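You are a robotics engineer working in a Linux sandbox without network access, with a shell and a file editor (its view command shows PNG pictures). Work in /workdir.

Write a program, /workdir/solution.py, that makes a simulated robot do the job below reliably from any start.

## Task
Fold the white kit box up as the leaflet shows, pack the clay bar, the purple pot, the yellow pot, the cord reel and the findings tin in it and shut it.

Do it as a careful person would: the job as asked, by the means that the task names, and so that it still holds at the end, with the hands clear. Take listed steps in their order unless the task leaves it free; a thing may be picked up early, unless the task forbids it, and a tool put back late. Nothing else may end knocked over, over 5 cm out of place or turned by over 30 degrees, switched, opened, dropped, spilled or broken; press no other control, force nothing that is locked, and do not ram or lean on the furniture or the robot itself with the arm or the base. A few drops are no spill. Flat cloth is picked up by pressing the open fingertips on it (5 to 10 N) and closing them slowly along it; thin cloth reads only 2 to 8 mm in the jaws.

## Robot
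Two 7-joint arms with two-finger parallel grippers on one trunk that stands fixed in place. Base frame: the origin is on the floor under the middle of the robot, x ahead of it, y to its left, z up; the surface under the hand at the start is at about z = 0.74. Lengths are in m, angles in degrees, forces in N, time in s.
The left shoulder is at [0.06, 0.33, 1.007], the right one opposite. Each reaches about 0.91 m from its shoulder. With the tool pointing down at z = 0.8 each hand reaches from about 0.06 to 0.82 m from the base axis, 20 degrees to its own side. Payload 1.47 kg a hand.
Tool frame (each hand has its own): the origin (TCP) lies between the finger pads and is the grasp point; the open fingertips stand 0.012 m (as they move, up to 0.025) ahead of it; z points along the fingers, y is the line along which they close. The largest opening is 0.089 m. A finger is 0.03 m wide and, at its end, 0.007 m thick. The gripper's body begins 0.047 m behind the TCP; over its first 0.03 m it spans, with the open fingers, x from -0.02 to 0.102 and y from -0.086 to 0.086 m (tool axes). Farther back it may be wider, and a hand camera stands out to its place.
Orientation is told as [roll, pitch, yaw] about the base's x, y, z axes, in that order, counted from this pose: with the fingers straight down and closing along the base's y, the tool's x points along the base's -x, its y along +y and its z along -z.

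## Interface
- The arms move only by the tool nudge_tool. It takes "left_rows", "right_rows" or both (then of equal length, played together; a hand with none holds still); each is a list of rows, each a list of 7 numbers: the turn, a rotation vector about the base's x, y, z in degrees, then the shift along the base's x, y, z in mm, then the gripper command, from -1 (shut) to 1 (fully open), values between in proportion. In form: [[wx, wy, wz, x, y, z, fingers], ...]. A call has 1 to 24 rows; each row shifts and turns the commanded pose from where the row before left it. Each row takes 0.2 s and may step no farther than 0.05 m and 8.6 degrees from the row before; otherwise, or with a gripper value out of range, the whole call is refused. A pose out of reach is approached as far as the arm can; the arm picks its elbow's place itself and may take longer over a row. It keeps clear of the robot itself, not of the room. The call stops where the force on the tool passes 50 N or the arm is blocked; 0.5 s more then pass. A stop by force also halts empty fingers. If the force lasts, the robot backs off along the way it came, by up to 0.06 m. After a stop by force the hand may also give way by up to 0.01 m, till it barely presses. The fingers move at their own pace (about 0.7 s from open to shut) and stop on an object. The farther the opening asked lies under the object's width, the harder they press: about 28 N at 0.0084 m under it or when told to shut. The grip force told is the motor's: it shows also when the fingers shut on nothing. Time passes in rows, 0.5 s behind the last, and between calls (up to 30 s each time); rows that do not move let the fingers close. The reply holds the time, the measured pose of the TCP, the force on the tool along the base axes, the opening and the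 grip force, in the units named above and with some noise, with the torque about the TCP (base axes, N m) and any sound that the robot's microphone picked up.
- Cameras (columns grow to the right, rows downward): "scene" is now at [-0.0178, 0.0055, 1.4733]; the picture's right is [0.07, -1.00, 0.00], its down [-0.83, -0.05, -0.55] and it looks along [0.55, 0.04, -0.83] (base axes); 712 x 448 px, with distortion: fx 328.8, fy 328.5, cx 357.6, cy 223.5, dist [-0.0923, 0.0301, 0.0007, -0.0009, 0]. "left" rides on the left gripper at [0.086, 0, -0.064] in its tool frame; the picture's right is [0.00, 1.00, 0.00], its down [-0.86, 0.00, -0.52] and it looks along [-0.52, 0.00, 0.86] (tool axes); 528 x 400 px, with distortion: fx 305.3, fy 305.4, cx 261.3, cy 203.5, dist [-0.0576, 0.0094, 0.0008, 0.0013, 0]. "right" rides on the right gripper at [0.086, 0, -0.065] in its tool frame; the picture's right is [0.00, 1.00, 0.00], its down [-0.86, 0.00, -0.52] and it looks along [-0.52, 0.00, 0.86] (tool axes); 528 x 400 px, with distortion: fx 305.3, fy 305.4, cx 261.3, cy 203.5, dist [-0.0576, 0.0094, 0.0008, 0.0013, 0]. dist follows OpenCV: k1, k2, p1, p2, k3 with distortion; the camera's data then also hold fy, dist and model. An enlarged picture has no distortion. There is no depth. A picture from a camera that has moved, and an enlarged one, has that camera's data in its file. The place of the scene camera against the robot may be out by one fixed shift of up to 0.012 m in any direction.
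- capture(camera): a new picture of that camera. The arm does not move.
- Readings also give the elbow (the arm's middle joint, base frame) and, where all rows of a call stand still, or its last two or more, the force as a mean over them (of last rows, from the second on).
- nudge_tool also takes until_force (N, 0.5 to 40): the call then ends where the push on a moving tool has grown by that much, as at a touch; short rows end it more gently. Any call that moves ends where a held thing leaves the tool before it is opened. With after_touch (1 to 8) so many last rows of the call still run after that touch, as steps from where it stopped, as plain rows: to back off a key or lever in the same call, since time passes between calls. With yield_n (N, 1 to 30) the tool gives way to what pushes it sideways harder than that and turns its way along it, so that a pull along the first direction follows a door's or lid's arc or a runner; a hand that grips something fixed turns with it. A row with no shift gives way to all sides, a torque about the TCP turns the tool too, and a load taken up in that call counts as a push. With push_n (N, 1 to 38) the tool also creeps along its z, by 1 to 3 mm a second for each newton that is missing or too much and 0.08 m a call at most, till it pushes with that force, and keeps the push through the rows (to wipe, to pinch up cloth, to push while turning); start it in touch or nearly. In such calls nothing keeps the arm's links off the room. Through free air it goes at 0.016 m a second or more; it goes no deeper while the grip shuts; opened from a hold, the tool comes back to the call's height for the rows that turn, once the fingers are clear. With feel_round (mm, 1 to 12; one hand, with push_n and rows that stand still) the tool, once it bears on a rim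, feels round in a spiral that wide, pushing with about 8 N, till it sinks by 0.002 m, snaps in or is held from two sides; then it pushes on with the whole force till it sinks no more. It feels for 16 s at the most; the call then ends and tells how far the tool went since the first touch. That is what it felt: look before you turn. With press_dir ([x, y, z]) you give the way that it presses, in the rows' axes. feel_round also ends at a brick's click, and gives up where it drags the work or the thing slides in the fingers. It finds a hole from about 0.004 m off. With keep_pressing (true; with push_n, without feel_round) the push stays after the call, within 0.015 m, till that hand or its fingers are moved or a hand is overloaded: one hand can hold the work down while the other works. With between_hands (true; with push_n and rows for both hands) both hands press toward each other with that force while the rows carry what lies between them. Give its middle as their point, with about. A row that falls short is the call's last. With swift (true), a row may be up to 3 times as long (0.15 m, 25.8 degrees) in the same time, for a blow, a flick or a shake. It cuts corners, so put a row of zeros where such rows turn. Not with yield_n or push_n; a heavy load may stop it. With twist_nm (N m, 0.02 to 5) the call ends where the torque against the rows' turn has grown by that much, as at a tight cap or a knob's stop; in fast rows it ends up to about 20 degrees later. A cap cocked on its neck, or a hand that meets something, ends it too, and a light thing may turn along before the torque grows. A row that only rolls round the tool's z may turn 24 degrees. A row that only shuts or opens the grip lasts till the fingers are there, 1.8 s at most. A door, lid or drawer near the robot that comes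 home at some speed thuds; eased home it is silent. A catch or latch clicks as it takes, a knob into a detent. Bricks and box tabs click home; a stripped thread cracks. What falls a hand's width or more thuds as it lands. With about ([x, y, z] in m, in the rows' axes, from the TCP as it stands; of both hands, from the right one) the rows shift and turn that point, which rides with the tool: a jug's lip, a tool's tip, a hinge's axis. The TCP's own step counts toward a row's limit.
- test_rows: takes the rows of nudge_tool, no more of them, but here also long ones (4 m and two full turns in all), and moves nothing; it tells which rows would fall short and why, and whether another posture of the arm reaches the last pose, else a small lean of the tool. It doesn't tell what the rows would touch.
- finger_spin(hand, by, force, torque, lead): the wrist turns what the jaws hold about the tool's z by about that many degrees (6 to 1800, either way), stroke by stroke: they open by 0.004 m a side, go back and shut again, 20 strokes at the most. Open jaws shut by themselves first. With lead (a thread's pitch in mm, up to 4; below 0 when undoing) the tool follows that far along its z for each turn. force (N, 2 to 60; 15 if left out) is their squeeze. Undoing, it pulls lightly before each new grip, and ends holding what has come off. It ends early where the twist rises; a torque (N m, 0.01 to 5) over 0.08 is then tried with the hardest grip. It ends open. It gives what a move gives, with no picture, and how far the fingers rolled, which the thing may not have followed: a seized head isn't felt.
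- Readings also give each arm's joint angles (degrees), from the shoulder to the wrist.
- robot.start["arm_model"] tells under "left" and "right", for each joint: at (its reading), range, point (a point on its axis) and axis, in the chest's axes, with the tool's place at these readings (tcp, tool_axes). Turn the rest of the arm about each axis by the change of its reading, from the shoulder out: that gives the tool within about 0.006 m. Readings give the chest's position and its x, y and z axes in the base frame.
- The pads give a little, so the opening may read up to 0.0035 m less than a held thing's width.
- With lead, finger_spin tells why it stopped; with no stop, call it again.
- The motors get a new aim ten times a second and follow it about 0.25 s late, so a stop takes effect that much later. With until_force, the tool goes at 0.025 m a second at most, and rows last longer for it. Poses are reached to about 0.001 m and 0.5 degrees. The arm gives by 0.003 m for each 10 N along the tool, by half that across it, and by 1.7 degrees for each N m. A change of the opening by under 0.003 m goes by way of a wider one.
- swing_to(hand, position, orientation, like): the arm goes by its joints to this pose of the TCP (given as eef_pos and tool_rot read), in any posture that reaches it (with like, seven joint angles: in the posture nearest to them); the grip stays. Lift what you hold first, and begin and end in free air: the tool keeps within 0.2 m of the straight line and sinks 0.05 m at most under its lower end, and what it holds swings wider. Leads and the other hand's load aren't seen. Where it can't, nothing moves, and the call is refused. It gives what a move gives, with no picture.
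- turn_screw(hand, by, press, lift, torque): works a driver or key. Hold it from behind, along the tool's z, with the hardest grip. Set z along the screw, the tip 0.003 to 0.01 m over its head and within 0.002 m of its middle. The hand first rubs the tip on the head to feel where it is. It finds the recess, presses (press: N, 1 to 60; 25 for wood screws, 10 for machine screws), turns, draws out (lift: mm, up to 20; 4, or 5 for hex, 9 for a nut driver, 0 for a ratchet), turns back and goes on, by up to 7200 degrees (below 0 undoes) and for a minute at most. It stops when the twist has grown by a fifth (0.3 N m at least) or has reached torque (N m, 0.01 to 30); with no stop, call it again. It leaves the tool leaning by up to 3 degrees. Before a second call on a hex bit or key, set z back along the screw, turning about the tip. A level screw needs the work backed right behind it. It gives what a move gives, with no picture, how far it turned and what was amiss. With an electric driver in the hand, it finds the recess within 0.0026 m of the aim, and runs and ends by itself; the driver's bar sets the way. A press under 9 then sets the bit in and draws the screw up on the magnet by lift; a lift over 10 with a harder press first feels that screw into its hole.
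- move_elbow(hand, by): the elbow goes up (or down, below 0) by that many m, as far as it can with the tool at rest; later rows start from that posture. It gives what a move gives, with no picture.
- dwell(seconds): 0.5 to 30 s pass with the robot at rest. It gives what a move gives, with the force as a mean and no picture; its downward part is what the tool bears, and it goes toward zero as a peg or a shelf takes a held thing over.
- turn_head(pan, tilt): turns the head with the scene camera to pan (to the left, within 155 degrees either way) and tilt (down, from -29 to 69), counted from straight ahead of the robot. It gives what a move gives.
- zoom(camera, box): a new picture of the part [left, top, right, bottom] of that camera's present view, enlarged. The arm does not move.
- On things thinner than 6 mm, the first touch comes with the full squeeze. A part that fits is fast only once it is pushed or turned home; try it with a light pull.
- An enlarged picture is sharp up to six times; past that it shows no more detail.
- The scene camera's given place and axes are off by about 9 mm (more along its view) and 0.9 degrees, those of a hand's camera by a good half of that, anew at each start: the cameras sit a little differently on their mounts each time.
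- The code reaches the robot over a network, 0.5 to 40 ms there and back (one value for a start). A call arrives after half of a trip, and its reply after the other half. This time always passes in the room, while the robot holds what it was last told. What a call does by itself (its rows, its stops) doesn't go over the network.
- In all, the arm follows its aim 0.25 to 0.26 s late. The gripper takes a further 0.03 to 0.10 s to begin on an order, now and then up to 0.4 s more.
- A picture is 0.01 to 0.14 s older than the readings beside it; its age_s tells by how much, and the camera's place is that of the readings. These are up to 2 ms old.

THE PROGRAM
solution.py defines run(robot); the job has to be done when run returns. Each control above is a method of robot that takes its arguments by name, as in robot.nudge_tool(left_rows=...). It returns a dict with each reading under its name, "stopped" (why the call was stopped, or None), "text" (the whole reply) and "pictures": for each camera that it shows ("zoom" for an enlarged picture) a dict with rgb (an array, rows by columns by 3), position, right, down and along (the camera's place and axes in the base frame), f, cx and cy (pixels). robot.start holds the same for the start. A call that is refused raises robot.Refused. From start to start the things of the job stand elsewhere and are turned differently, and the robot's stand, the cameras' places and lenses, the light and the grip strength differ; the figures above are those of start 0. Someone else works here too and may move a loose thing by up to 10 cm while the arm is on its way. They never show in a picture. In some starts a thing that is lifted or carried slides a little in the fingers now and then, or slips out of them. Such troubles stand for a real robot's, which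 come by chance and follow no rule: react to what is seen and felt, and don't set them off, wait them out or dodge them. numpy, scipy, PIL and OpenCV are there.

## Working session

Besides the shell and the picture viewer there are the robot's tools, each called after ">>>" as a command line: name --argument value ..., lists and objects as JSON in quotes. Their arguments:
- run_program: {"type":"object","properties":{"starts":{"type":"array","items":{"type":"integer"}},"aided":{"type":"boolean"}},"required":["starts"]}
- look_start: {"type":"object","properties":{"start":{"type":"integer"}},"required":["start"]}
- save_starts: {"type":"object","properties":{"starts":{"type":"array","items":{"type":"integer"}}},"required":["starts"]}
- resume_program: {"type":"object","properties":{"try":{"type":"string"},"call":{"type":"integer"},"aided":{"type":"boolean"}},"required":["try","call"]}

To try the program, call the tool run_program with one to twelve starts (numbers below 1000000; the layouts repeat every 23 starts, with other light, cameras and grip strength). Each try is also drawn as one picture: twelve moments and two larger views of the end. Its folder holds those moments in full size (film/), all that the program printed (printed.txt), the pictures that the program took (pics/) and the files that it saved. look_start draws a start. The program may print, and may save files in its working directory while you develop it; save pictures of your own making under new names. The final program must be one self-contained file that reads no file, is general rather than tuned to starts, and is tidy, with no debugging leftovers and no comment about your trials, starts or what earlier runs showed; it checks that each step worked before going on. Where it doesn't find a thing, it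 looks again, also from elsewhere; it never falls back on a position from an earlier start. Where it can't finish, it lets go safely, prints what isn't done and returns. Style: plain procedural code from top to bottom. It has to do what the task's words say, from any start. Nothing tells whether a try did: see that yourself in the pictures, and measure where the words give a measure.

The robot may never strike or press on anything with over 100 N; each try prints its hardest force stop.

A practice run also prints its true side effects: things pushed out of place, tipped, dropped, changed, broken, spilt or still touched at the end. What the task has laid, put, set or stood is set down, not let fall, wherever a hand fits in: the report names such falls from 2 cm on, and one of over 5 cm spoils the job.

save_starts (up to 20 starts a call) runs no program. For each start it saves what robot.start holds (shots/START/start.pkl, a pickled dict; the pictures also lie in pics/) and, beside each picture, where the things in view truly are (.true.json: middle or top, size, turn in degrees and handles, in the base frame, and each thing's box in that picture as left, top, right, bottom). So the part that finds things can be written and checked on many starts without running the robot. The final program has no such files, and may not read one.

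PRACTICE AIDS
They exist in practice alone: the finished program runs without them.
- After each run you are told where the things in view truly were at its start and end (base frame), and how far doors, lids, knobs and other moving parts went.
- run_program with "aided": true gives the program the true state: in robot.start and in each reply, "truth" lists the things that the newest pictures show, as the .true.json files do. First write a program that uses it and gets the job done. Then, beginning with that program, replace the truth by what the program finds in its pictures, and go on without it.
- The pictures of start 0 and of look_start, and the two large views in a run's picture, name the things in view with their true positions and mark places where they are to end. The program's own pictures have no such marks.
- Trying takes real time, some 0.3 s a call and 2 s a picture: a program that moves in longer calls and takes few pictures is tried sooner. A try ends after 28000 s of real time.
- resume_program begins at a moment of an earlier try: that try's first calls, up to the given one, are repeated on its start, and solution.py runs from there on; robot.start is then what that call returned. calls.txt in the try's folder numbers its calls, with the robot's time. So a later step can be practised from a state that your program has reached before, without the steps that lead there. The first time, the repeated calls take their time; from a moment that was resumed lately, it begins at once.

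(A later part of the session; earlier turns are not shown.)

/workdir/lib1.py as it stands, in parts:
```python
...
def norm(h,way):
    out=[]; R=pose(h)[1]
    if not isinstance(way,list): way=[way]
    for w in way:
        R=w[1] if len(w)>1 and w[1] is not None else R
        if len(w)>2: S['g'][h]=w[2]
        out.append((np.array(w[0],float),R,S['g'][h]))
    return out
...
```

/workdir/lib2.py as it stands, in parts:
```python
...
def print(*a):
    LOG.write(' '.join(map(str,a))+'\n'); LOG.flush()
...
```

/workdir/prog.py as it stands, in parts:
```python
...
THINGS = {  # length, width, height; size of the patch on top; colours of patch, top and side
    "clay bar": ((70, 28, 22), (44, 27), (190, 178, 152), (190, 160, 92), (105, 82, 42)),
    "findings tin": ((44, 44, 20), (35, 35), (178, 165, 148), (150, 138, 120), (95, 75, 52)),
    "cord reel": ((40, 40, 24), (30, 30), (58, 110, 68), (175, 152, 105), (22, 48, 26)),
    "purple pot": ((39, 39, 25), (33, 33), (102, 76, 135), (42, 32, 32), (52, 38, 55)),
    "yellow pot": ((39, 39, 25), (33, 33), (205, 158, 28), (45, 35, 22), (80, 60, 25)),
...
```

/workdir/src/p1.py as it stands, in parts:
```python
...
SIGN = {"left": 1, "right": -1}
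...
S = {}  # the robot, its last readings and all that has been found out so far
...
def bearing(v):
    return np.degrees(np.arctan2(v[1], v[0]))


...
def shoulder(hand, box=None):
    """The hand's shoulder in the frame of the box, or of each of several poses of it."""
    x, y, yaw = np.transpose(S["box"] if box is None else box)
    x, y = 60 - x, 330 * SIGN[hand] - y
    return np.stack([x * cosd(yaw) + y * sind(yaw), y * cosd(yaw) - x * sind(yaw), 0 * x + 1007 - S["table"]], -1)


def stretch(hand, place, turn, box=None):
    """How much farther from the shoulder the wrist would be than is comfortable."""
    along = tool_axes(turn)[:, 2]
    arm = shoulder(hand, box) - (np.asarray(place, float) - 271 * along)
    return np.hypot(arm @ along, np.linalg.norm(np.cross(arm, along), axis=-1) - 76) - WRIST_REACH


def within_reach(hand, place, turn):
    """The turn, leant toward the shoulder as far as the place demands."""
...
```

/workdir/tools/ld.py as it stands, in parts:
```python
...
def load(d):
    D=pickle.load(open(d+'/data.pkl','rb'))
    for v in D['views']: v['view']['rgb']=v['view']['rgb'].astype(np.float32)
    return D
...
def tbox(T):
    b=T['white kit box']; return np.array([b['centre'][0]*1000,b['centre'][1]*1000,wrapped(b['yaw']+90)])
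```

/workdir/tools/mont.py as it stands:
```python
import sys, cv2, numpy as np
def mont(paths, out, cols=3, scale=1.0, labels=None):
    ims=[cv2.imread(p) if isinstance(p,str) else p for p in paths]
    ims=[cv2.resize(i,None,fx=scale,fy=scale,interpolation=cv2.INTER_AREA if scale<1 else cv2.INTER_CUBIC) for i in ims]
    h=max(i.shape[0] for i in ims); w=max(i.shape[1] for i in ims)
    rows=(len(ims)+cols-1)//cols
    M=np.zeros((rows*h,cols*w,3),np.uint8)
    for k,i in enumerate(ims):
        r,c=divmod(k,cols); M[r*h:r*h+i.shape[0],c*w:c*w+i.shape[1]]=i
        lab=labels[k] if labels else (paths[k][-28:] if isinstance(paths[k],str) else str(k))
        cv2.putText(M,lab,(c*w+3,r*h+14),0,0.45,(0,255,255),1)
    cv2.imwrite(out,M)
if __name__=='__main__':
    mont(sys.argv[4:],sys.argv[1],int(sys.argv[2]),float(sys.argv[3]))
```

```bash
cd /workdir; wc lib2.py steps2.py; cat steps2.py; diff <(cat lib2.py steps2.py) runs/044_start1/solution.py | head -120
```

```text
  143   535  7966 lib2.py
  113   258  6036 steps2.py
  256   793 14002 total
def raise_edge(h,edge,out,o,r,F,angles=(28,55)):
    out=np.array(out,float)
    for attempt in range(3):
        to_edge(h,edge,out,o,F); a0=0; ok=True
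        for a in angles:
            A=np.linspace(a0,a,int((a-a0)/7)+1); m=(a+a0)/2
            rows=[[0,0,0,*W(r*(out*(cosd(q)-cosd(p))+Z*(sind(q)-sind(p)))),-1] for p,q in zip(A,A[1:])]
            call(f'arc{a}',[h],**{h+'_rows':rows},push_n=F,press_dir=W(-out*cosd(m)-Z*sind(m))); a0=a
            if np.linalg.norm(force(h))<2.5: ok=False; break
        p=pose(h)[0]
        go(h,(p+(0,0,15),),((*(np.array(edge)+out[:2]*18),p[2]+15),),tag='off')
        if ok: return
    raise SystemExit
def fold_over(h,hinge,out,r,top,dw,a0=25):
    out=np.array(out,float); H=np.array([*hinge,1.5]); way=[(H+out*(r+18)+Z*3,)]
    for a in (30,45,60,75,90): way.append((H+out*(r*cosd(a)+14)+Z*max(3,r*sind(a)-20),))
    for a in np.linspace(100,top,4):
        q=r-13; way.append((H+out*(q*cosd(a)+1.5*sind(a)+12.5)+Z*(q*sind(a)-1.5*cosd(a)-8),))
    go(h,*way,step=12,tag='fold')
    wait(dw,hands=[h])
    go(h,way[5],(way[4][0]+out*20+50*Z,),step=20,tag='off')
def side(s):
    h=HAND[s]
    raise_edge(h,(0,s*138.2),(0,s,0),(0,),49.2,14)
    fold_over(h,(0,s*89),(0,s,0),49.2,127,8)
def ear(s,e,dw=0.5):
    h=HAND[s]
    P=lambda x,y,z=24:((e*x,s*y,z),)
    over(h,P(120,132,10)[0],(0,0,s*15),tag='ear')
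    go(h,*[P(*q) for q in ((120,95,10),(120,78,11),(114,64,15),(102,53,21),(85,48),(68,46),(50,52),(40,62),(36,72))],step=10,tag='e')
    wait(dw,hands=[h])
    go(h,P(42,58),P(45,70,80),step=20,tag='eoff')
def restand(s):
    h=HAND[s]
    over(h,(0,s*140,15),(0,))
    go(h,((0,s*115,20),),((0,s*102,24),),step=10,tag='re'); wait(4,hands=[h])
    go(h,((0,s*135,24),),((0,s*140,80),),tag='reoff')
def front():
    h='right'
    hold('left',50,15,(0,15,0))
    P=lambda x,z:((x,0,z),)
    raise_edge(h,(-179.5,0),(-1,0,0),(90,),52,8,(28,55,62))
    go(h,((-205,0,50),(0,-15,0)),P(-205,6),P(-190,6),tag='back')
    way=[(-175,15)]+[(-76.6-95*cosd(a)-9.3,1.5+95*sind(a)-25.3) for a in (32,42,52)]+[(-76.6-77*cosd(a)-16,1.5+77*sind(a)-4) for a in (58,70,82,92)]
    go(h,*[P(x,z) for x,z in way],step=10,tag='up'); wait(4,hands=[h])
    go(h,P(-130,72),((-175,0,55),(90,0,0)),tag='rel')
    mark('up')
def clamp(g=0.6,F=9,x=74):
    h='left'
    rel(h,(0,0,40),2)
    over(h,(x,0,55),(0,),g,z=90)
    rel(h,(0,0,-27),14,until_force=9,tag='ears')
    rel(h,(0,0,0),5,push_n=F,keep_pressing=True,press_dir=[0,0,-1],tag='press'); frame()
def roll():
    h='right'
    Y=-20; o=(90,0,-15)
    P=lambda x,z,l=0:((x,Y,z+4),(90,l,-15))
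    go(h,*[P(x,z) for x,z in ((-170,58),(-140,58),(-120,68),(-100,74),(-80,74))],step=10,tag='up')
    go(h,*[P(x,z) for x,z in ((-66,72),(-56,66),(-50,58),(-46,50),(-42,43),(-40,36),(-41,29),(-43,22),(-44,17))],step=8,tag='roll')
    wait(6,hands=[h])
    go(h,P(-36,24),P(-33,40),P(-38,60),P(-50,90),step=10,tag='rel'); wait(2); cap(h); mark('rolled')
def pinch():
    h='right'; Y=-20
    P=lambda x,z,l=0:((x,Y,z+4),(90,l,-15))
    go(h,(*P(-68,90,-25),0.25),P(-68,90,-25),P(-68,90,-25),tag='open')
    for x,z,l in ((-68,55,-25),(-68,45,-25),(-69,38,-22),(-70,31,-17),(-71,25,-10),(-72,20,-5),(-73,14,0)):
        go(h,P(x,z,l),step=8,tag=f'f{x},{z}')
    cap(h)
    for g in (-0.1,-0.3,-0.5,-0.7,-1): go(h,(*P(-73,14),g),P(-73,14),P(-73,14),tag=f'g{g}')
    cap(h)
    rel(h,(0,0,0),3,g=-0.3,tag='open')
    go(h,P(-73,80),tag='out'); rel('left',(0,0,60),3,tag='out')
    cap(h)
def flatten(h,hinge,out,r,top,dw):
    out=np.array(out,float); H=np.array([*hinge,1.5]); way=[(H+out*(r+18)+Z*3,)]
    for a in (30,45,60,75,90): way.append((H+out*(r*cosd(a)+14)+Z*max(3,r*sind(a)-20),))
    for a in np.linspace(100,top,6):
        q=r-13; way.append((H+out*(q*cosd(a)+1.5*sind(a)+np.interp(a,[130,160],[12.5,6]))+Z*(q*sind(a)-1.5*cosd(a)-np.interp(a,[130,160],[8,0])),))
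    go(h,*way[:-3],step=12,tag='fold')
    for w in way[-3:]:
        r_=go(h,w,step=12,tag='fold',until_force=15)
        if r_['stopped']: break
    wait(dw,hands=[h])
    go(h,way[8],way[5],(way[4][0]+out*20+50*Z,),step=20,tag='off')
def press_flat(h,hinge,out,r,dw,F=15):
    out=np.array(out,float); H=np.array([*hinge,1.5]); way=[(H+out*(r+18)+Z*3,)]
    for a in (30,45,60,75,90): way.append((H+out*(r*cosd(a)+14)+Z*max(3,r*sind(a)-20),))
    q=r-13
    for a,dx,dz in ((105,12.5,8),(120,12,6),(135,8,2),(150,4,0),(160,2,0)): way.append((H+out*(q*cosd(a)+1.5*sind(a)+dx)+Z*(q*sind(a)-1.5*cosd(a)-dz),))
    go(h,*way,step=12,tag='fold')
    rel(h,(0,0,0),12,push_n=F,press_dir=[0,0,-1],tag='flat')
    wait(dw,hands=[h])
    go(h,way[9],way[8],way[5],(way[4][0]+out*20+50*Z,),step=20,tag='off')
def lid_up():
    h='right'
    hold('left',-35,30,(0,0,10))
    over(h,(210,-82,70),(0,15,0),-0.3); go(h,((205,-83,14),))
    rel(h,(0,0,0),1,g=-1,tag='pinch')
    v=pose(h)[0]-(76.6,0,1.5)
    go(h,*[((76.6+v[0]*cosd(a)-v[2]*sind(a),v[1],1.5+v[0]*sind(a)+v[2]*cosd(a)),(0,15-a*0.6,0)) for a in (10,20,30,40,50,60,70,76)],step=10,tag='up')
    wait(8)
    go(h,((115,-85,123),),step=10,tag='back'); rel(h,(0,0,0),3,g=-0.3,tag='open'); rel(h,(-10,0,80),3,tag='off'); away(-1,170,200); wait(1); snap((100,0,50),150)
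def shut():
    h='right'
    rel('left',(0,0,80),3); go('left',((-110,10,110),(180,-25,15)),((-110,0,38),)); rel('left',(20,0,0),8,until_force=1,tag='stop'); frame()
    go(h,((260,-170,200),(90,0,-10),-1),((260,0,200),),((260,0,90),),tag='behind')
    P=lambda x,z:((x,0,z),)
    go(h,*[P(76.6+191*cosd(a)+13,191*sind(a)-22) for a in (40,50,60,70,80,90)],step=15,tag='up'); snap((100,0,50),150)
    for a in (100,110,120,130,140,150,160,165,170,175,180):
        q=np.interp(a,[90,140],[120,100])
        go(h,P(76.6+q*cosd(a)+1.5*sind(a)+np.interp(a,[100,120],[11,6]),50.7+q*sind(a)-1.5*cosd(a)),step=15,tag=f'lid{a}',until_force=12)
        if a in (120,140,160): snap((0,0,50),130)
    rel(h,(0,0,0),8,push_n=15,press_dir=[0,0,-1],tag='press'); wait(5); rel(h,(0,0,60),6,tag='off'); rel('left',(-20,0,60),2); away(1); away(-1); wait(10); snap((0,0,50),130)
256a257,270
> def run(robot):
>     init(robot); snap((0,0,50),130); frame(); h='right'; show('s')
>     rel('left',(-12,0,0),1)
>     go(h,((5,0,83),(90,0,-10)),((46,0,68),),step=8,tag='slide'); snap((0,0,50),130); frame()
>     go('left',((-105,0,64),(180,-25,15)),((-86,0,64),),step=8,tag='at')
>     for k in range(4): rel('left',(2.5,0,0),1,tag='push'); show('',['right'])
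>     snap((0,0,50),130)
>     for k in range(4):
>         call('both',['left','right'],left_rows=[[0,0,0,*W((-.4,0,-1.6)),-1]],right_rows=[[0,0,0,*W((-.2,0,-1.5)),-1]])
>     snap((0,0,50),130); mark('in')
>     rel('left',(-25,0,10),2,tag='back')
>     rel(h,(0,0,0),12,push_n=14,press_dir=[0,0,-1],tag='press'); snap((0,0,50),130)
>     away(1); wait(10); rel(h,(0,0,15),3,tag='off'); wait(2); rel(h,(20,0,120),6,tag='off')
>     away(-1); snap((0,0,50),130); wait(1); wait(30); snap((0,0,50),130)
```

```bash
cd /workdir; ls runs | tail -15; tail -30 runs/049_start1/log.txt | cut -c1-220; ls runs/049_start1; nproc
```

```text
039_start1
040_start1
041_start1
042_start1
043_start1
044_start1
045_start1
045_start14
045_start17
046_start1
046_start9
047_start1
048_start1
049_start1
049_start9
155 [324] run/raise_front/move: R[-189.7 -1.5 6.7] f[-0.8 -0.4 -0.1] 
156 [329] run/raise_front/move: R[-89.5 1.6 77.1] f[-1.9 1.7 1.6] IW16 WT32 FW68 
157 [333] run/raise_front/pause: L[57.3 14.5 6.2] f[-0.3 1.6 25.1] R[-89.7 1. 76.7] f[-2.6 -0.2 1.7] 
158 [336] run/raise_front/move: R[-175.2 -0. 53.1] f[-0.5 -0.6 -0.2] IW8 WT16 FW36 
159 [338] run/raise_front/shift: L[48.4 18.3 63.6] f[0.2 0.5 -0.1] 
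>> lock_front at call 159
Traceback (most recent call last):
 File "solution.py", line 1113, in run
 else: _run(p)
 ~~~~^^^
 File "solution.py", line 1021, in run
 lock_front()
 ~~~~~~~~~~^^
 File "solution.py", line 1086, in w
 r = g(*a, **k)
 File "solution.py", line 974, in lock_front
 look()
 ~~~~^^
 File "solution.py", line 520, in look
 box, share = fit_box(view, S["steady"], S["box"], (7, 4, 2))
 ~~~~~~~^^^^^^^^^^^^^^^^^^^^^^^^^^^^^^^^^^^^^^^^
 File "solution.py", line 1086, in w
 r = g(*a, **k)
 File "solution.py", line 461, in fit_box
 match = match_edges(view, names, box, span)
 File "solution.py", line 446, in match_edges
 raise RuntimeError("the box is hidden")
RuntimeError: the box is hidden

END real 289 elbow -345.0
calls.txt
data.pkl
film
film.png
log.txt
pics
printed.txt
solution.py
2
```

```bash
cd /workdir; cat > tools/t_items.py <<'E'
exec(open('/workdir/tools/ld.py').read())
for n in range(23):
    T={}
    for cam in ('left','right','scene'):
        T.update({t['name']:t for t in json.load(open(f'shots/{n}/pics/000_{cam}.true.json'))['things']})
    S.update(table=740,box=np.zeros(3))
    s=f"{n:2d} box{tbox(T).round().astype(int)} "
    for k in THINGS:
        p=np.array([*np.array(T[k]['centre'][:2])*1000,6])
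        h=min(SIGN,key=lambda h:stretch(h,p,(0,0,0)))
        l=np.linalg.norm(within_reach(h,p,(0,0,0))[1:])
        s+=f"{k[:3]}({p[0]:.0f},{p[1]:.0f}){h[0]}{l:.0f} "+(f"y{(T[k]['yaw']-bearing(p-shoulder(h))+90)%180-90:.0f} " if k=='clay bar' else '')
    print(s)
E
python3 tools/t_items.py; python3 tools/t_plan.py
```

```text
 0 box[538  68  -6] cla(565,-179)r0 y-41 fin(308,-121)r0 cor(394,-128)r0 pur(650,-196)r0 yel(857,-227)r25 
 1 box[452  22  -3] cla(616,-189)r0 y-38 fin(431,-196)r0 cor(519,-214)r0 pur(814,-69)r23 yel(819,-151)r18 
 2 box[459  30  33] cla(633,-172)r0 y-25 fin(334,-176)r0 cor(533,-176)r0 pur(819,-191)r16 yel(680,-56)r0 
 3 box[494  12   4] cla(628,-180)r0 y16 fin(482,-179)r0 cor(353,-133)r0 pur(813,-183)r15 yel(730,-157)r0 
 4 box[555 126  45] cla(833,87)l27 y-8 fin(625,-238)r0 cor(598,-106)r0 pur(915,189)l50 yel(677,-90)r0 
 5 box[504  29  25] cla(640,-169)r0 y-47 fin(404,-207)r0 cor(544,-164)r0 pur(737,-129)r2 yel(778,-200)r7 
 6 box[456  35 -11] cla(597,-191)r0 y-63 fin(390,-157)r0 cor(511,-202)r0 pur(827,-187)r18 yel(753,-167)r3 
 7 box[479  27  10] cla(555,-164)r0 y40 fin(318,-145)r0 cor(730,-75)r4 pur(856,-303)r23 yel(828,-188)r19 
 8 box[484  59   1] cla(760,-178)r4 y-54 fin(444,-199)r0 cor(612,-116)r0 pur(897,-194)r40 yel(806,-82)r20 
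 9 box[583  93  65] cla(729,-109)r1 y-36 fin(608,-172)r0 cor(581,-285)r0 pur(824,213)l17 yel(782,54)l17 
10 box[495  39  24] cla(304,-134)r0 y52 fin(389,-200)r0 cor(793,-164)r12 pur(595,-192)r0 yel(706,-153)r0 
11 box[558 170  67] cla(846,96)l30 y-61 fin(544,-109)r0 cor(615,-64)r0 pur(856,212)l25 yel(747,61)l8 
12 box[521 164  45] cla(721,64)l3 y70 fin(592,-30)r0 cor(537,-142)r0 pur(836,215)l20 yel(787,110)l13 
13 box[514  43  36] cla(542,-198)r0 y-80 fin(370,-172)r0 cor(450,-181)r0 pur(788,-9)r22 yel(823,-220)r16 
14 box[471  44   3] cla(464,-212)r0 y65 fin(349,-191)r0 cor(527,-209)r0 pur(764,-217)r3 yel(609,-140)r0 
15 box[562  52 -25] cla(339,-194)r0 y-73 fin(434,-198)r0 cor(882,-186)r34 pur(763,-213)r3 yel(567,-193)r0 
16 box[551  12   9] cla(637,-185)r0 y50 fin(421,-195)r0 cor(533,-200)r0 pur(809,-104)r19 yel(788,-189)r9 
17 box[608 191  64] cla(835,153)l22 y38 fin(623,-168)r0 cor(719,1)l8 pur(904,267)l39 yel(781,91)l13 
18 box[546  19  63] cla(749,-42)r10 y33 fin(694,-138)r0 cor(844,-25)r37 pur(788,85)l15 yel(863,108)l34 
19 box[568  67 -12] cla(734,-202)r0 y7 fin(542,-147)r0 cor(609,-184)r0 pur(881,-238)r32 yel(831,-108)r24 
20 box[512  57  13] cla(681,-177)r0 y55 fin(325,-259)r0 cor(453,-164)r0 pur(758,-172)r4 yel(857,-264)r24 
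21 box[556 -33  59] cla(773,-7)r19 y81 fin(707,-125)r0 cor(692,-277)r0 pur(862,228)l26 yel(859,64)l37 
22 box[ 534 -288   10] cla(487,-502)r0 y-46 fin(308,-424)r0 cor(409,-516)r0 pur(569,-507)r0 yel(738,-496)r0 
0 [538.  68.  -6.] -> [538  68   2] s-46 l52  -> [398  48   2] s-1 l84  
1 [452.  22.  -3.] -> [452  22   1] s-110 l36  -> [402  12   5] s-3 l80  
2 [459.  30.  33.] -> [459  30  21] s-78 l40  -> [379  60   5] s-3 l64  
3 [494.  12.   4.] -> [504  12  12] s-68 l84  -> [404  22   4] s-1 l88  
4 [555. 126.  45.] -> [505 106  21] s-2 l31  -> [385  46   9] s9 l11  
5 [504.  29.  25.] -> [504  29  25] s-27 l68  -> [404   9   5] s-2 l84  
6 [456.  35. -11.] -> [446  35   1] s-122 l28  -> [396  35   1] s-5 l80  
7 [479.  27.  10.] -> [479  27  18] s-69 l56  -> [399  17   6] s-1 l80  
8 [484.  59.   1.] -> [484  59   1] s-98 l50  -> [384  69   1] s-8 l64  
9 [583.  93.  65.] -> [473  23  25] s-57 l17 purp1 -> [383 -27  17] s-6 l14 yell1 
10 [495.  39.  24.] -> [495  39  24] s-33 l48  -> [405  19   4] s-1 l80  
11 [558. 170.  67.] -> [508 110  11] s-27 l20  -> [398  50  -1] s-1 l14 cord13 yell13 
12 [521. 164.  45.] -> [481 144  21] s-3 l26  -> [371  84   5] s2 l17 clay6 find28 
13 [514.  43.  36.] -> [514  53  20] s-21 l43  -> [404  23   4] s-0 l88  
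14 [471.  44.   3.] -> [471  44   3] s-106 l48  -> [401  34   3] s-1 l67  
15 [562.  52. -25.] -> [562  52   3] s-27 l68  -> [402  32   3] s-1 l104  
16 [551.  12.   9.] -> [551  12   9] s-28 l48  -> [401  12   5] s-4 l29  
17 [608. 191.  64.] -> [488 161  16] s-3 l14  -> [398 121  -8] s-1 l14  
18 [546.  19.  63.] -> [466  19  31] s-51 l17  -> [406 -11   7] s-1 l22  
19 [568.  67. -12.] -> [568  67   0] s-23 l52  -> [398  57   0] s-4 l80  
20 [512.  57.  13.] -> [512  57  13] s-41 l52  -> [402  47   1] s-1 l85  
21 [556. -33.  59.] -> [516  67  23] s-5 l17  -> [426  27  -9] s16 l14 clay18 
22 [ 534. -288.   10.] -> [ 464 -238   38] s-1 l22  -> [ 414 -238   22] s-1 l32  
```

View /workdir/view/a.png

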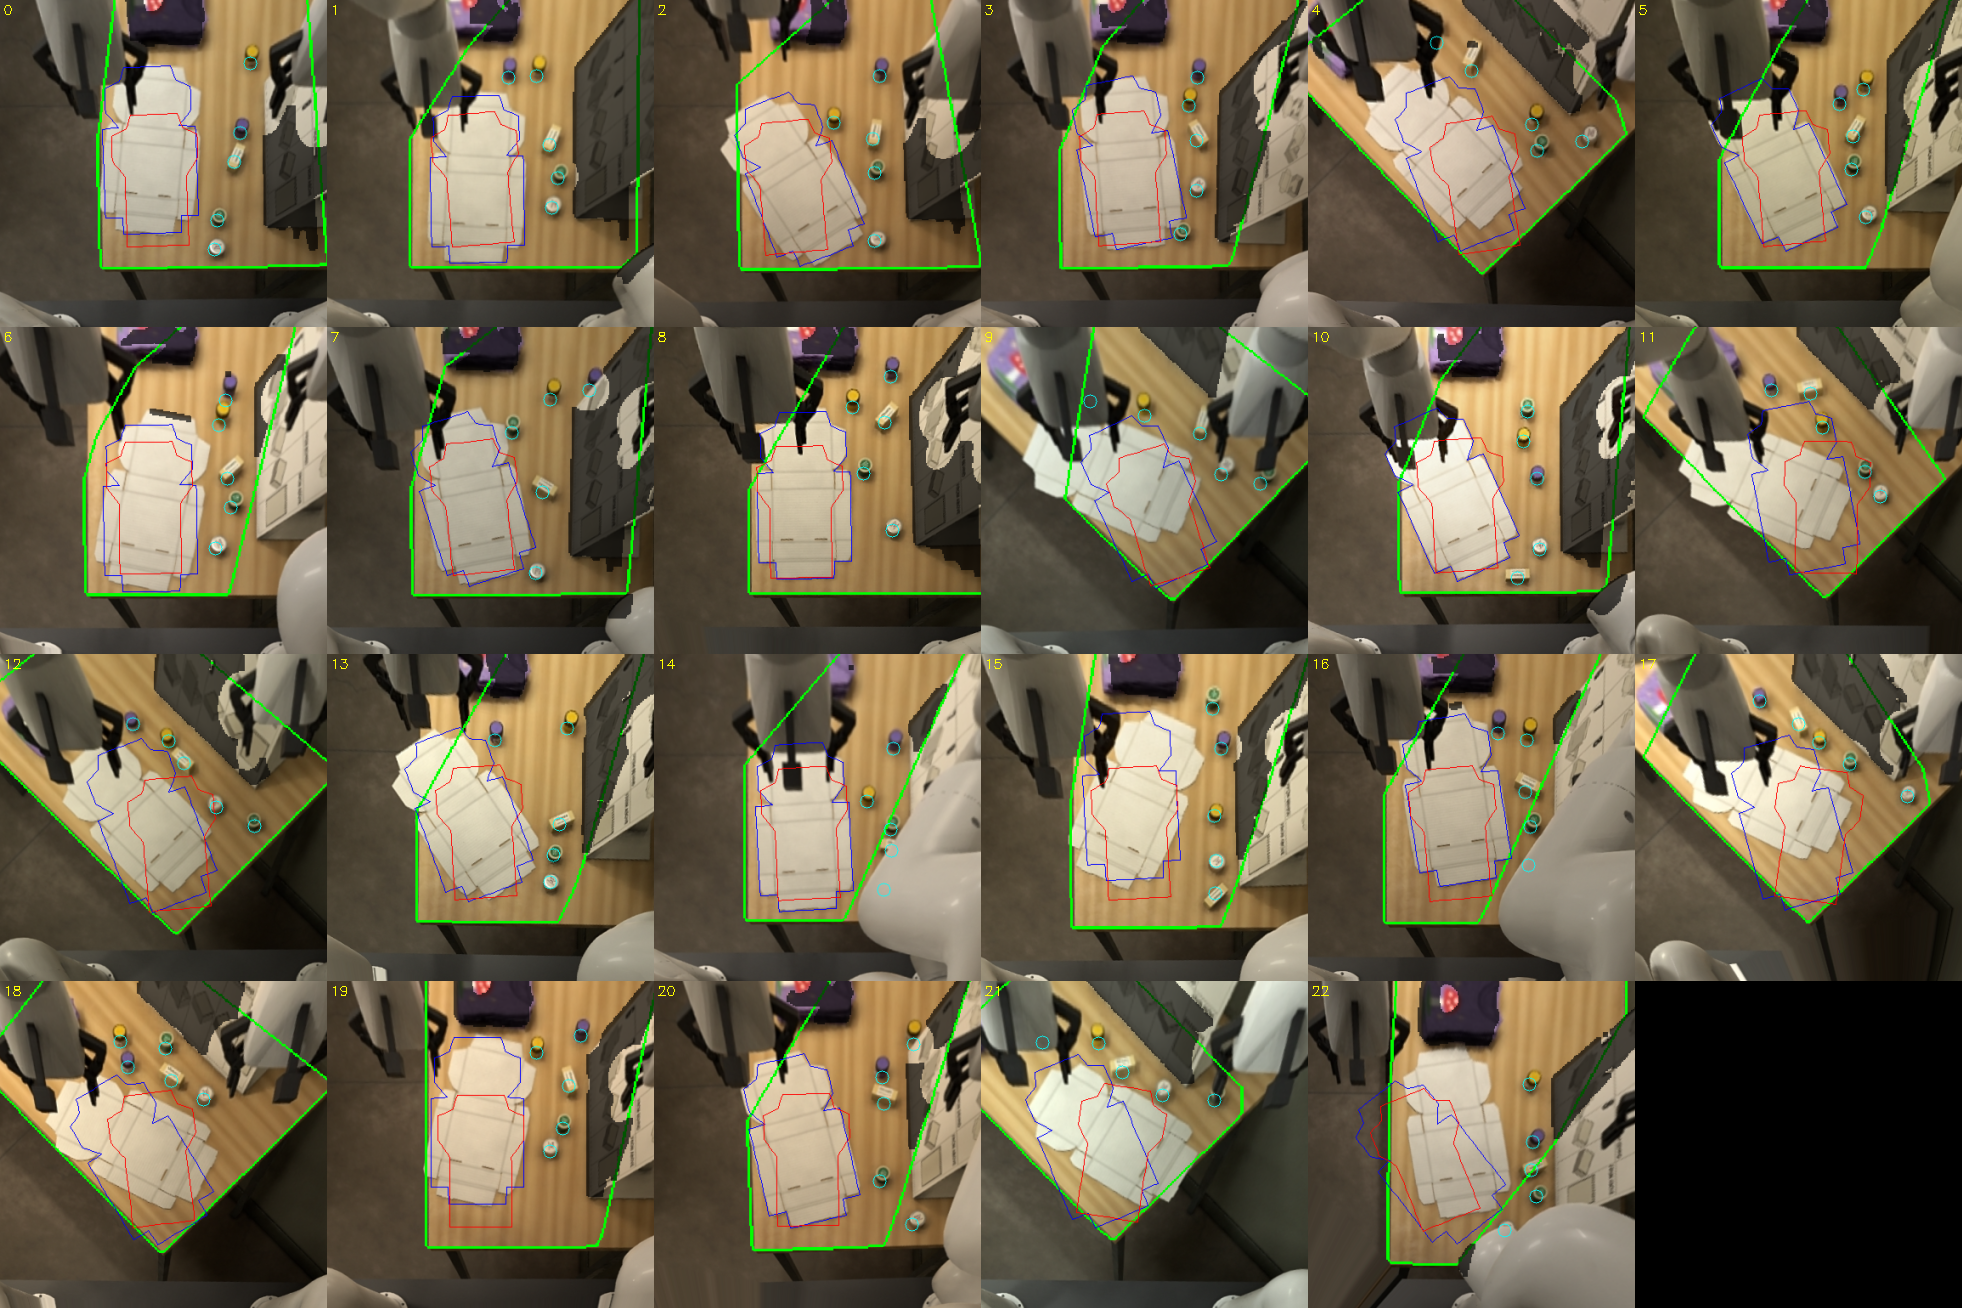

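```bash
cd /workdir; for n in 034 035 036 037 038 039 040 041 042 043; do echo "== $n"; sed -n '/^def run/,$p' runs/${n}_start1/solution.py | cut -c1-220; done; sed -n '/^def to_edge/,/^def /p;/^def hold/,/^def /p' lib2.py
```

```text
== 034
def run(robot):
    init(robot); snap(); h='right'; show('s')
    o=(90,0,-15)
    go(h,((-72,-20,80),o,-0.3),((-72,-20,80),),((-72,-20,80),),tag='over')
    go(h,((-72,-20,22),o),tag='in'); cap(h)
    rel(h,(0,0,0),1,g=-1,tag='shut'); cap(h)
    for k in range(6):
        r=rel(h,(0,0,-1.5),2,tag='down')
        if 'click' in r['text']: break
    cap(h)
    rel(h,(0,0,0),3,g=-0.3,tag='open'); rel(h,(0,0,70),3,tag='off'); cap(h)
== 035
def run(robot):
    init(robot); snap(); h='right'; show('s')
    for k in range(8):
        r=rel(h,(0,0,-2),2,tag='down',push_n=28,press_dir=W((-1,0,0))); N=S['now']; print([N[k]['now'] for k in ('front wall','wall top','inner wall')])
        if 'click' in r['text']: break
    cap(h)
    rel(h,(20,0,8),3,tag='off'); rel(h,(0,0,70),3,tag='off'); wait(5); cap(h)
== 036
def run(robot):
    init(robot); snap(); h='right'; show('s')
    rel('left',(0,0,80),3); away(1,150,50)
    over(h,(-73,0,58),(0,),-1)
    rel(h,(0,0,-8),6,until_force=5,tag='t'); rel(h,(0,0,0),8,push_n=30,press_dir=[0,0,-1],tag='seat'); rel(h,(0,0,30),2,tag='up'); cap(h); frame()
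    over(h,(-73,0,80),(90,),-0.3); go(h,((-73,0,25),)); rel(h,(0,0,0),1,g=-1,tag='pinch'); rel(h,(-105,0,0),8,tag='drag'); rel(h,(0,0,0),3,g=-0.3); rel(h,(0,0,70),3); frame()
    away(-1,150,100); snap((100,0,0),150)
    hold('left',205,45); mark('held')
    raise_edge('right',(210,-126.5),(0,-1,0),(0,),42,14); flatten('right',(210,-84.5),(0,-1,0),42,175,3)
    away(-1,170,200); rel('left',(0,0,80),3); away(1,170,200); snap((150,0,0),150); wait(1)
    hold('right',205,-35); raise_edge('left',(210,126.5),(0,1,0),(0,),42,14); flatten('left',(210,84.5),(0,1,0),42,175,3)
    away(1,170,200); rel('right',(0,0,80),3); away(-1,170,200); snap((150,0,0),150); wait(1)
    hold('left',165,40); raise_edge('right',(308,-35),(1,0,0),(90,0,-10),40,14); flatten('right',(268,-35),(1,0,0),40,175,3)
    away(-1,170,200); rel('left',(0,0,80),3); away(1,170,200); snap((150,0,0),150); wait(5)
== 037
def run(robot):
    init(robot); snap((100,0,0),150); h='right'; frame()
    hold('left',-40,45,(0,-10,15)); mark('held')
    over(h,(290,-20,6),(90,0,-10))
    rel(h,(-15,0,0),8,until_force=1.5,tag='touch')
    for a in (8,16,24,32,40):
        go(h,((76.6+(191.4+6)*cosd(a),-20,4+191.4*sind(a)),),step=8,tag=f'up{a}')
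    snap((100,0,50),150)
    for a in (50,60,70,80,90,95):
        go(h,((76.6+170*cosd(a)+14,-20,1.5+170*sind(a)-10),(90,15,-10)),step=12,tag=f'up{a}')
    wait(8); snap((100,0,50),150)
    go(h,((200,-20,170),),tag='rel'); wait(3); snap((100,0,50),150)
== 038
def run(robot):
    init(robot); snap((100,0,0),150); h='right'; frame()
    hold('left',-35,30,(0,0,10)); mark('held')
    over(h,(210,-82,70),(0,15,0),-0.3); go(h,((205,-83,14),))
    rel(h,(0,0,0),1,g=-1,tag='pinch')
    v=pose(h)[0]-(76.6,0,1.5)
    for a in (10,20,30,40,50,60):
        go(h,((76.6+v[0]*cosd(a)-v[2]*sind(a),v[1],1.5+v[0]*sind(a)+v[2]*cosd(a)),(0,15-a*0.6,0)),step=10,tag=f'up{a}')
    snap((100,0,50),150); wait(3)
    rel(h,(0,0,0),3,g=-0.3,tag='open'); rel(h,(0,0,80),3,tag='off'); away(-1,170,200); wait(3); snap((100,0,50),150)
== 039
def run(robot):
    init(robot); snap((100,0,50),150); h='right'; frame(); S['g'][h]=-1
    v=np.array([128,-85,10])
    for a in (70,80,90):
        go(h,((76.6+v[0]*cosd(a)-v[2]*sind(a),v[1],1.5+v[0]*sind(a)+v[2]*cosd(a)),(0,-21,0)),step=10,tag=f'up{a}')
    snap((100,0,50),150); wait(8)
    go(h,((110,-85,124),),step=10,tag='back'); rel(h,(0,0,0),3,g=-0.3,tag='open'); rel(h,(-10,0,80),3,tag='off'); away(-1,170,200); wait(3); snap((100,0,50),150)
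    mark('lid up')
    go(h,((260,-170,200),(90,0,0),-1),((260,-20,200),),((260,-20,100),),tag='behind')
    P=lambda x,z:((x,-20,z),)
    go(h,*[P(76.6+191*cosd(a)+13,191*sind(a)-22) for a in (40,50,60,70,80,90)],step=15,tag='up'); snap((100,0,50),150)
    for a in (100,110,120):
        go(h,P(76.6+120*cosd(a)+9,50.7+120*sind(a)),step=15,tag=f'lid{a}')
    snap((100,0,50),150); mark('120')
== 040
def run(robot):
    init(robot); snap((100,0,50),150); h='right'; frame(); S['g'][h]=-1
    rel('left',(0,0,80),3); go('left',((-110,60,110),(180,-25,15)),((-110,50,38),)); rel('left',(20,0,0),8,until_force=1,tag='stop'); frame()
    mark('backstop')
    go(h,((260,-170,200),(90,0,0),-1),((260,-20,200),),((260,-20,100),),tag='behind')
    P=lambda x,z:((x,-10,z),)
    go(h,*[P(76.6+191*cosd(a)+13,191*sind(a)-22) for a in (40,50,60,70,80,90)],step=15,tag='up'); snap((100,0,50),150)
    for a in (100,110,120,130,140,150,155,160):
        q=np.interp(a,[90,140],[120,100])
        go(h,P(76.6+q*cosd(a)+1.5*sind(a)+np.interp(a,[100,120],[11,6]),50.7+q*sind(a)-1.5*cosd(a)),step=15,tag=f'lid{a}')
        if a in (120,140,160): snap((0,0,50),130)
    mark('160')
== 041
def run(robot):
    init(robot); snap((100,0,0),150); frame()
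    hold('left',165,40); raise_edge('right',(308,-25),(1,0,0),(90,0,-10),40,14); press_flat('right',(268,-25),(1,0,0),40,15); mark('flap')
    away(-1,170,200); rel('left',(0,0,80),3); away(1,170,200); snap((150,0,0),150); wait(1)
    hold('left',205,45)
    raise_edge('right',(210,-126.5),(0,-1,0),(0,),42,14); fold_over('right',(210,-84.5),(0,-1,0),42,145,3)
    away(-1,170,200); rel('left',(0,0,80),3); away(1,170,200); snap((150,0,0),150); wait(1)
    hold('right',205,-35); raise_edge('left',(210,126.5),(0,1,0),(0,),42,14); fold_over('left',(210,84.5),(0,1,0),42,145,3)
    away(1,170,200); rel('right',(0,0,80),3); away(-1,170,200); snap((150,0,0),150); wait(1); mark('wings')
    lid_up(); mark('lid up'); shut()
== 042
def run(robot):
    init(robot); snap((0,0,50),130); frame(); h='right'; show('s')
    rel('left',(-12,0,0),1)
    go(h,((5,0,80),(90,0,-10)),((25,0,73),),step=8,tag='slide')
    rel(h,(0,0,0),14,push_n=14,press_dir=[0,0,-1],tag='press'); snap((0,0,50),130); frame()
    go('left',((-105,15,62),(180,-25,15)),((-97,15,62),),tag='at')
    for k in range(9): rel('left',(2.5,0,0),1,tag='push'); show('',['right'])
    snap((0,0,50),130)
    rel('left',(-25,0,10),2,tag='back')
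    rel(h,(0,0,0),12,push_n=14,press_dir=[0,0,-1],tag='press'); snap((0,0,50),130)
    away(1); rel(h,(0,0,15),3,tag='off'); wait(2)
    go(h,((-50,0,70),)); rel(h,(0,0,0),16,push_n=14,press_dir=[0,0,-1],tag='press'); wait(3); rel(h,(0,0,40),4,tag='off'); away(-1); snap((0,0,50),130); wait(1); wait(30); snap((0,0,50),130)
== 043
def run(robot):
    init(robot); snap((0,0,50),130); frame(); h='right'; show('s')
    rel('left',(-12,0,0),1)
    go(h,((5,0,82),(90,0,-10)),((25,0,74),),step=8,tag='slide'); snap((0,0,50),130); frame()
    go('left',((-105,5,64),(180,-25,15)),((-86,5,64),),step=8,tag='at')
    rel(h,(0,0,0),8,push_n=10,press_dir=[0,0,-1],tag='press'); snap((0,0,50),130)
    for k in range(6): rel('left',(2,0,0),1,tag='push'); show('',['right'])
    snap((0,0,50),130); mark('in')
    rel(h,(0,0,-2),2,tag='down')
    rel('left',(-25,0,10),2,tag='back')
    rel(h,(0,0,0),12,push_n=14,press_dir=[0,0,-1],tag='press'); snap((0,0,50),130)
    away(1); wait(10); rel(h,(0,0,15),3,tag='off'); wait(2); rel(h,(0,0,80),6,tag='off')
    away(-1); snap((0,0,50),130); wait(1); wait(30); snap((0,0,50),130)
def hold(h,x,y,o=(0,),F=25,g=-1):
    over(h,(x,y,9),o,g)
    rel(h,(0,0,-12),8,until_force=3,tag='touch')
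    rel(h,(0,0,0),8,push_n=F,keep_pressing=True,press_dir=[0,0,-1],tag='press')
    frame()
def to_edge(h,edge,out,o,F=9):
def to_edge(h,edge,out,o,F=9):
    out=np.array(out,float); p=np.array([*edge,0])+out*9.5
    over(h,p+5*Z,o,-1)
    r=rel(h,(0,0,-9),6,until_force=2,tag='down')
    if r['stopped']: rel(h,(0,0,-1.2),1)
    rel(h,(0,0,0),8,push_n=F,press_dir=W(-out),tag='edge')
    rel(h,(0,0,1.2),1)
def away(s,y=200,x=0):
```

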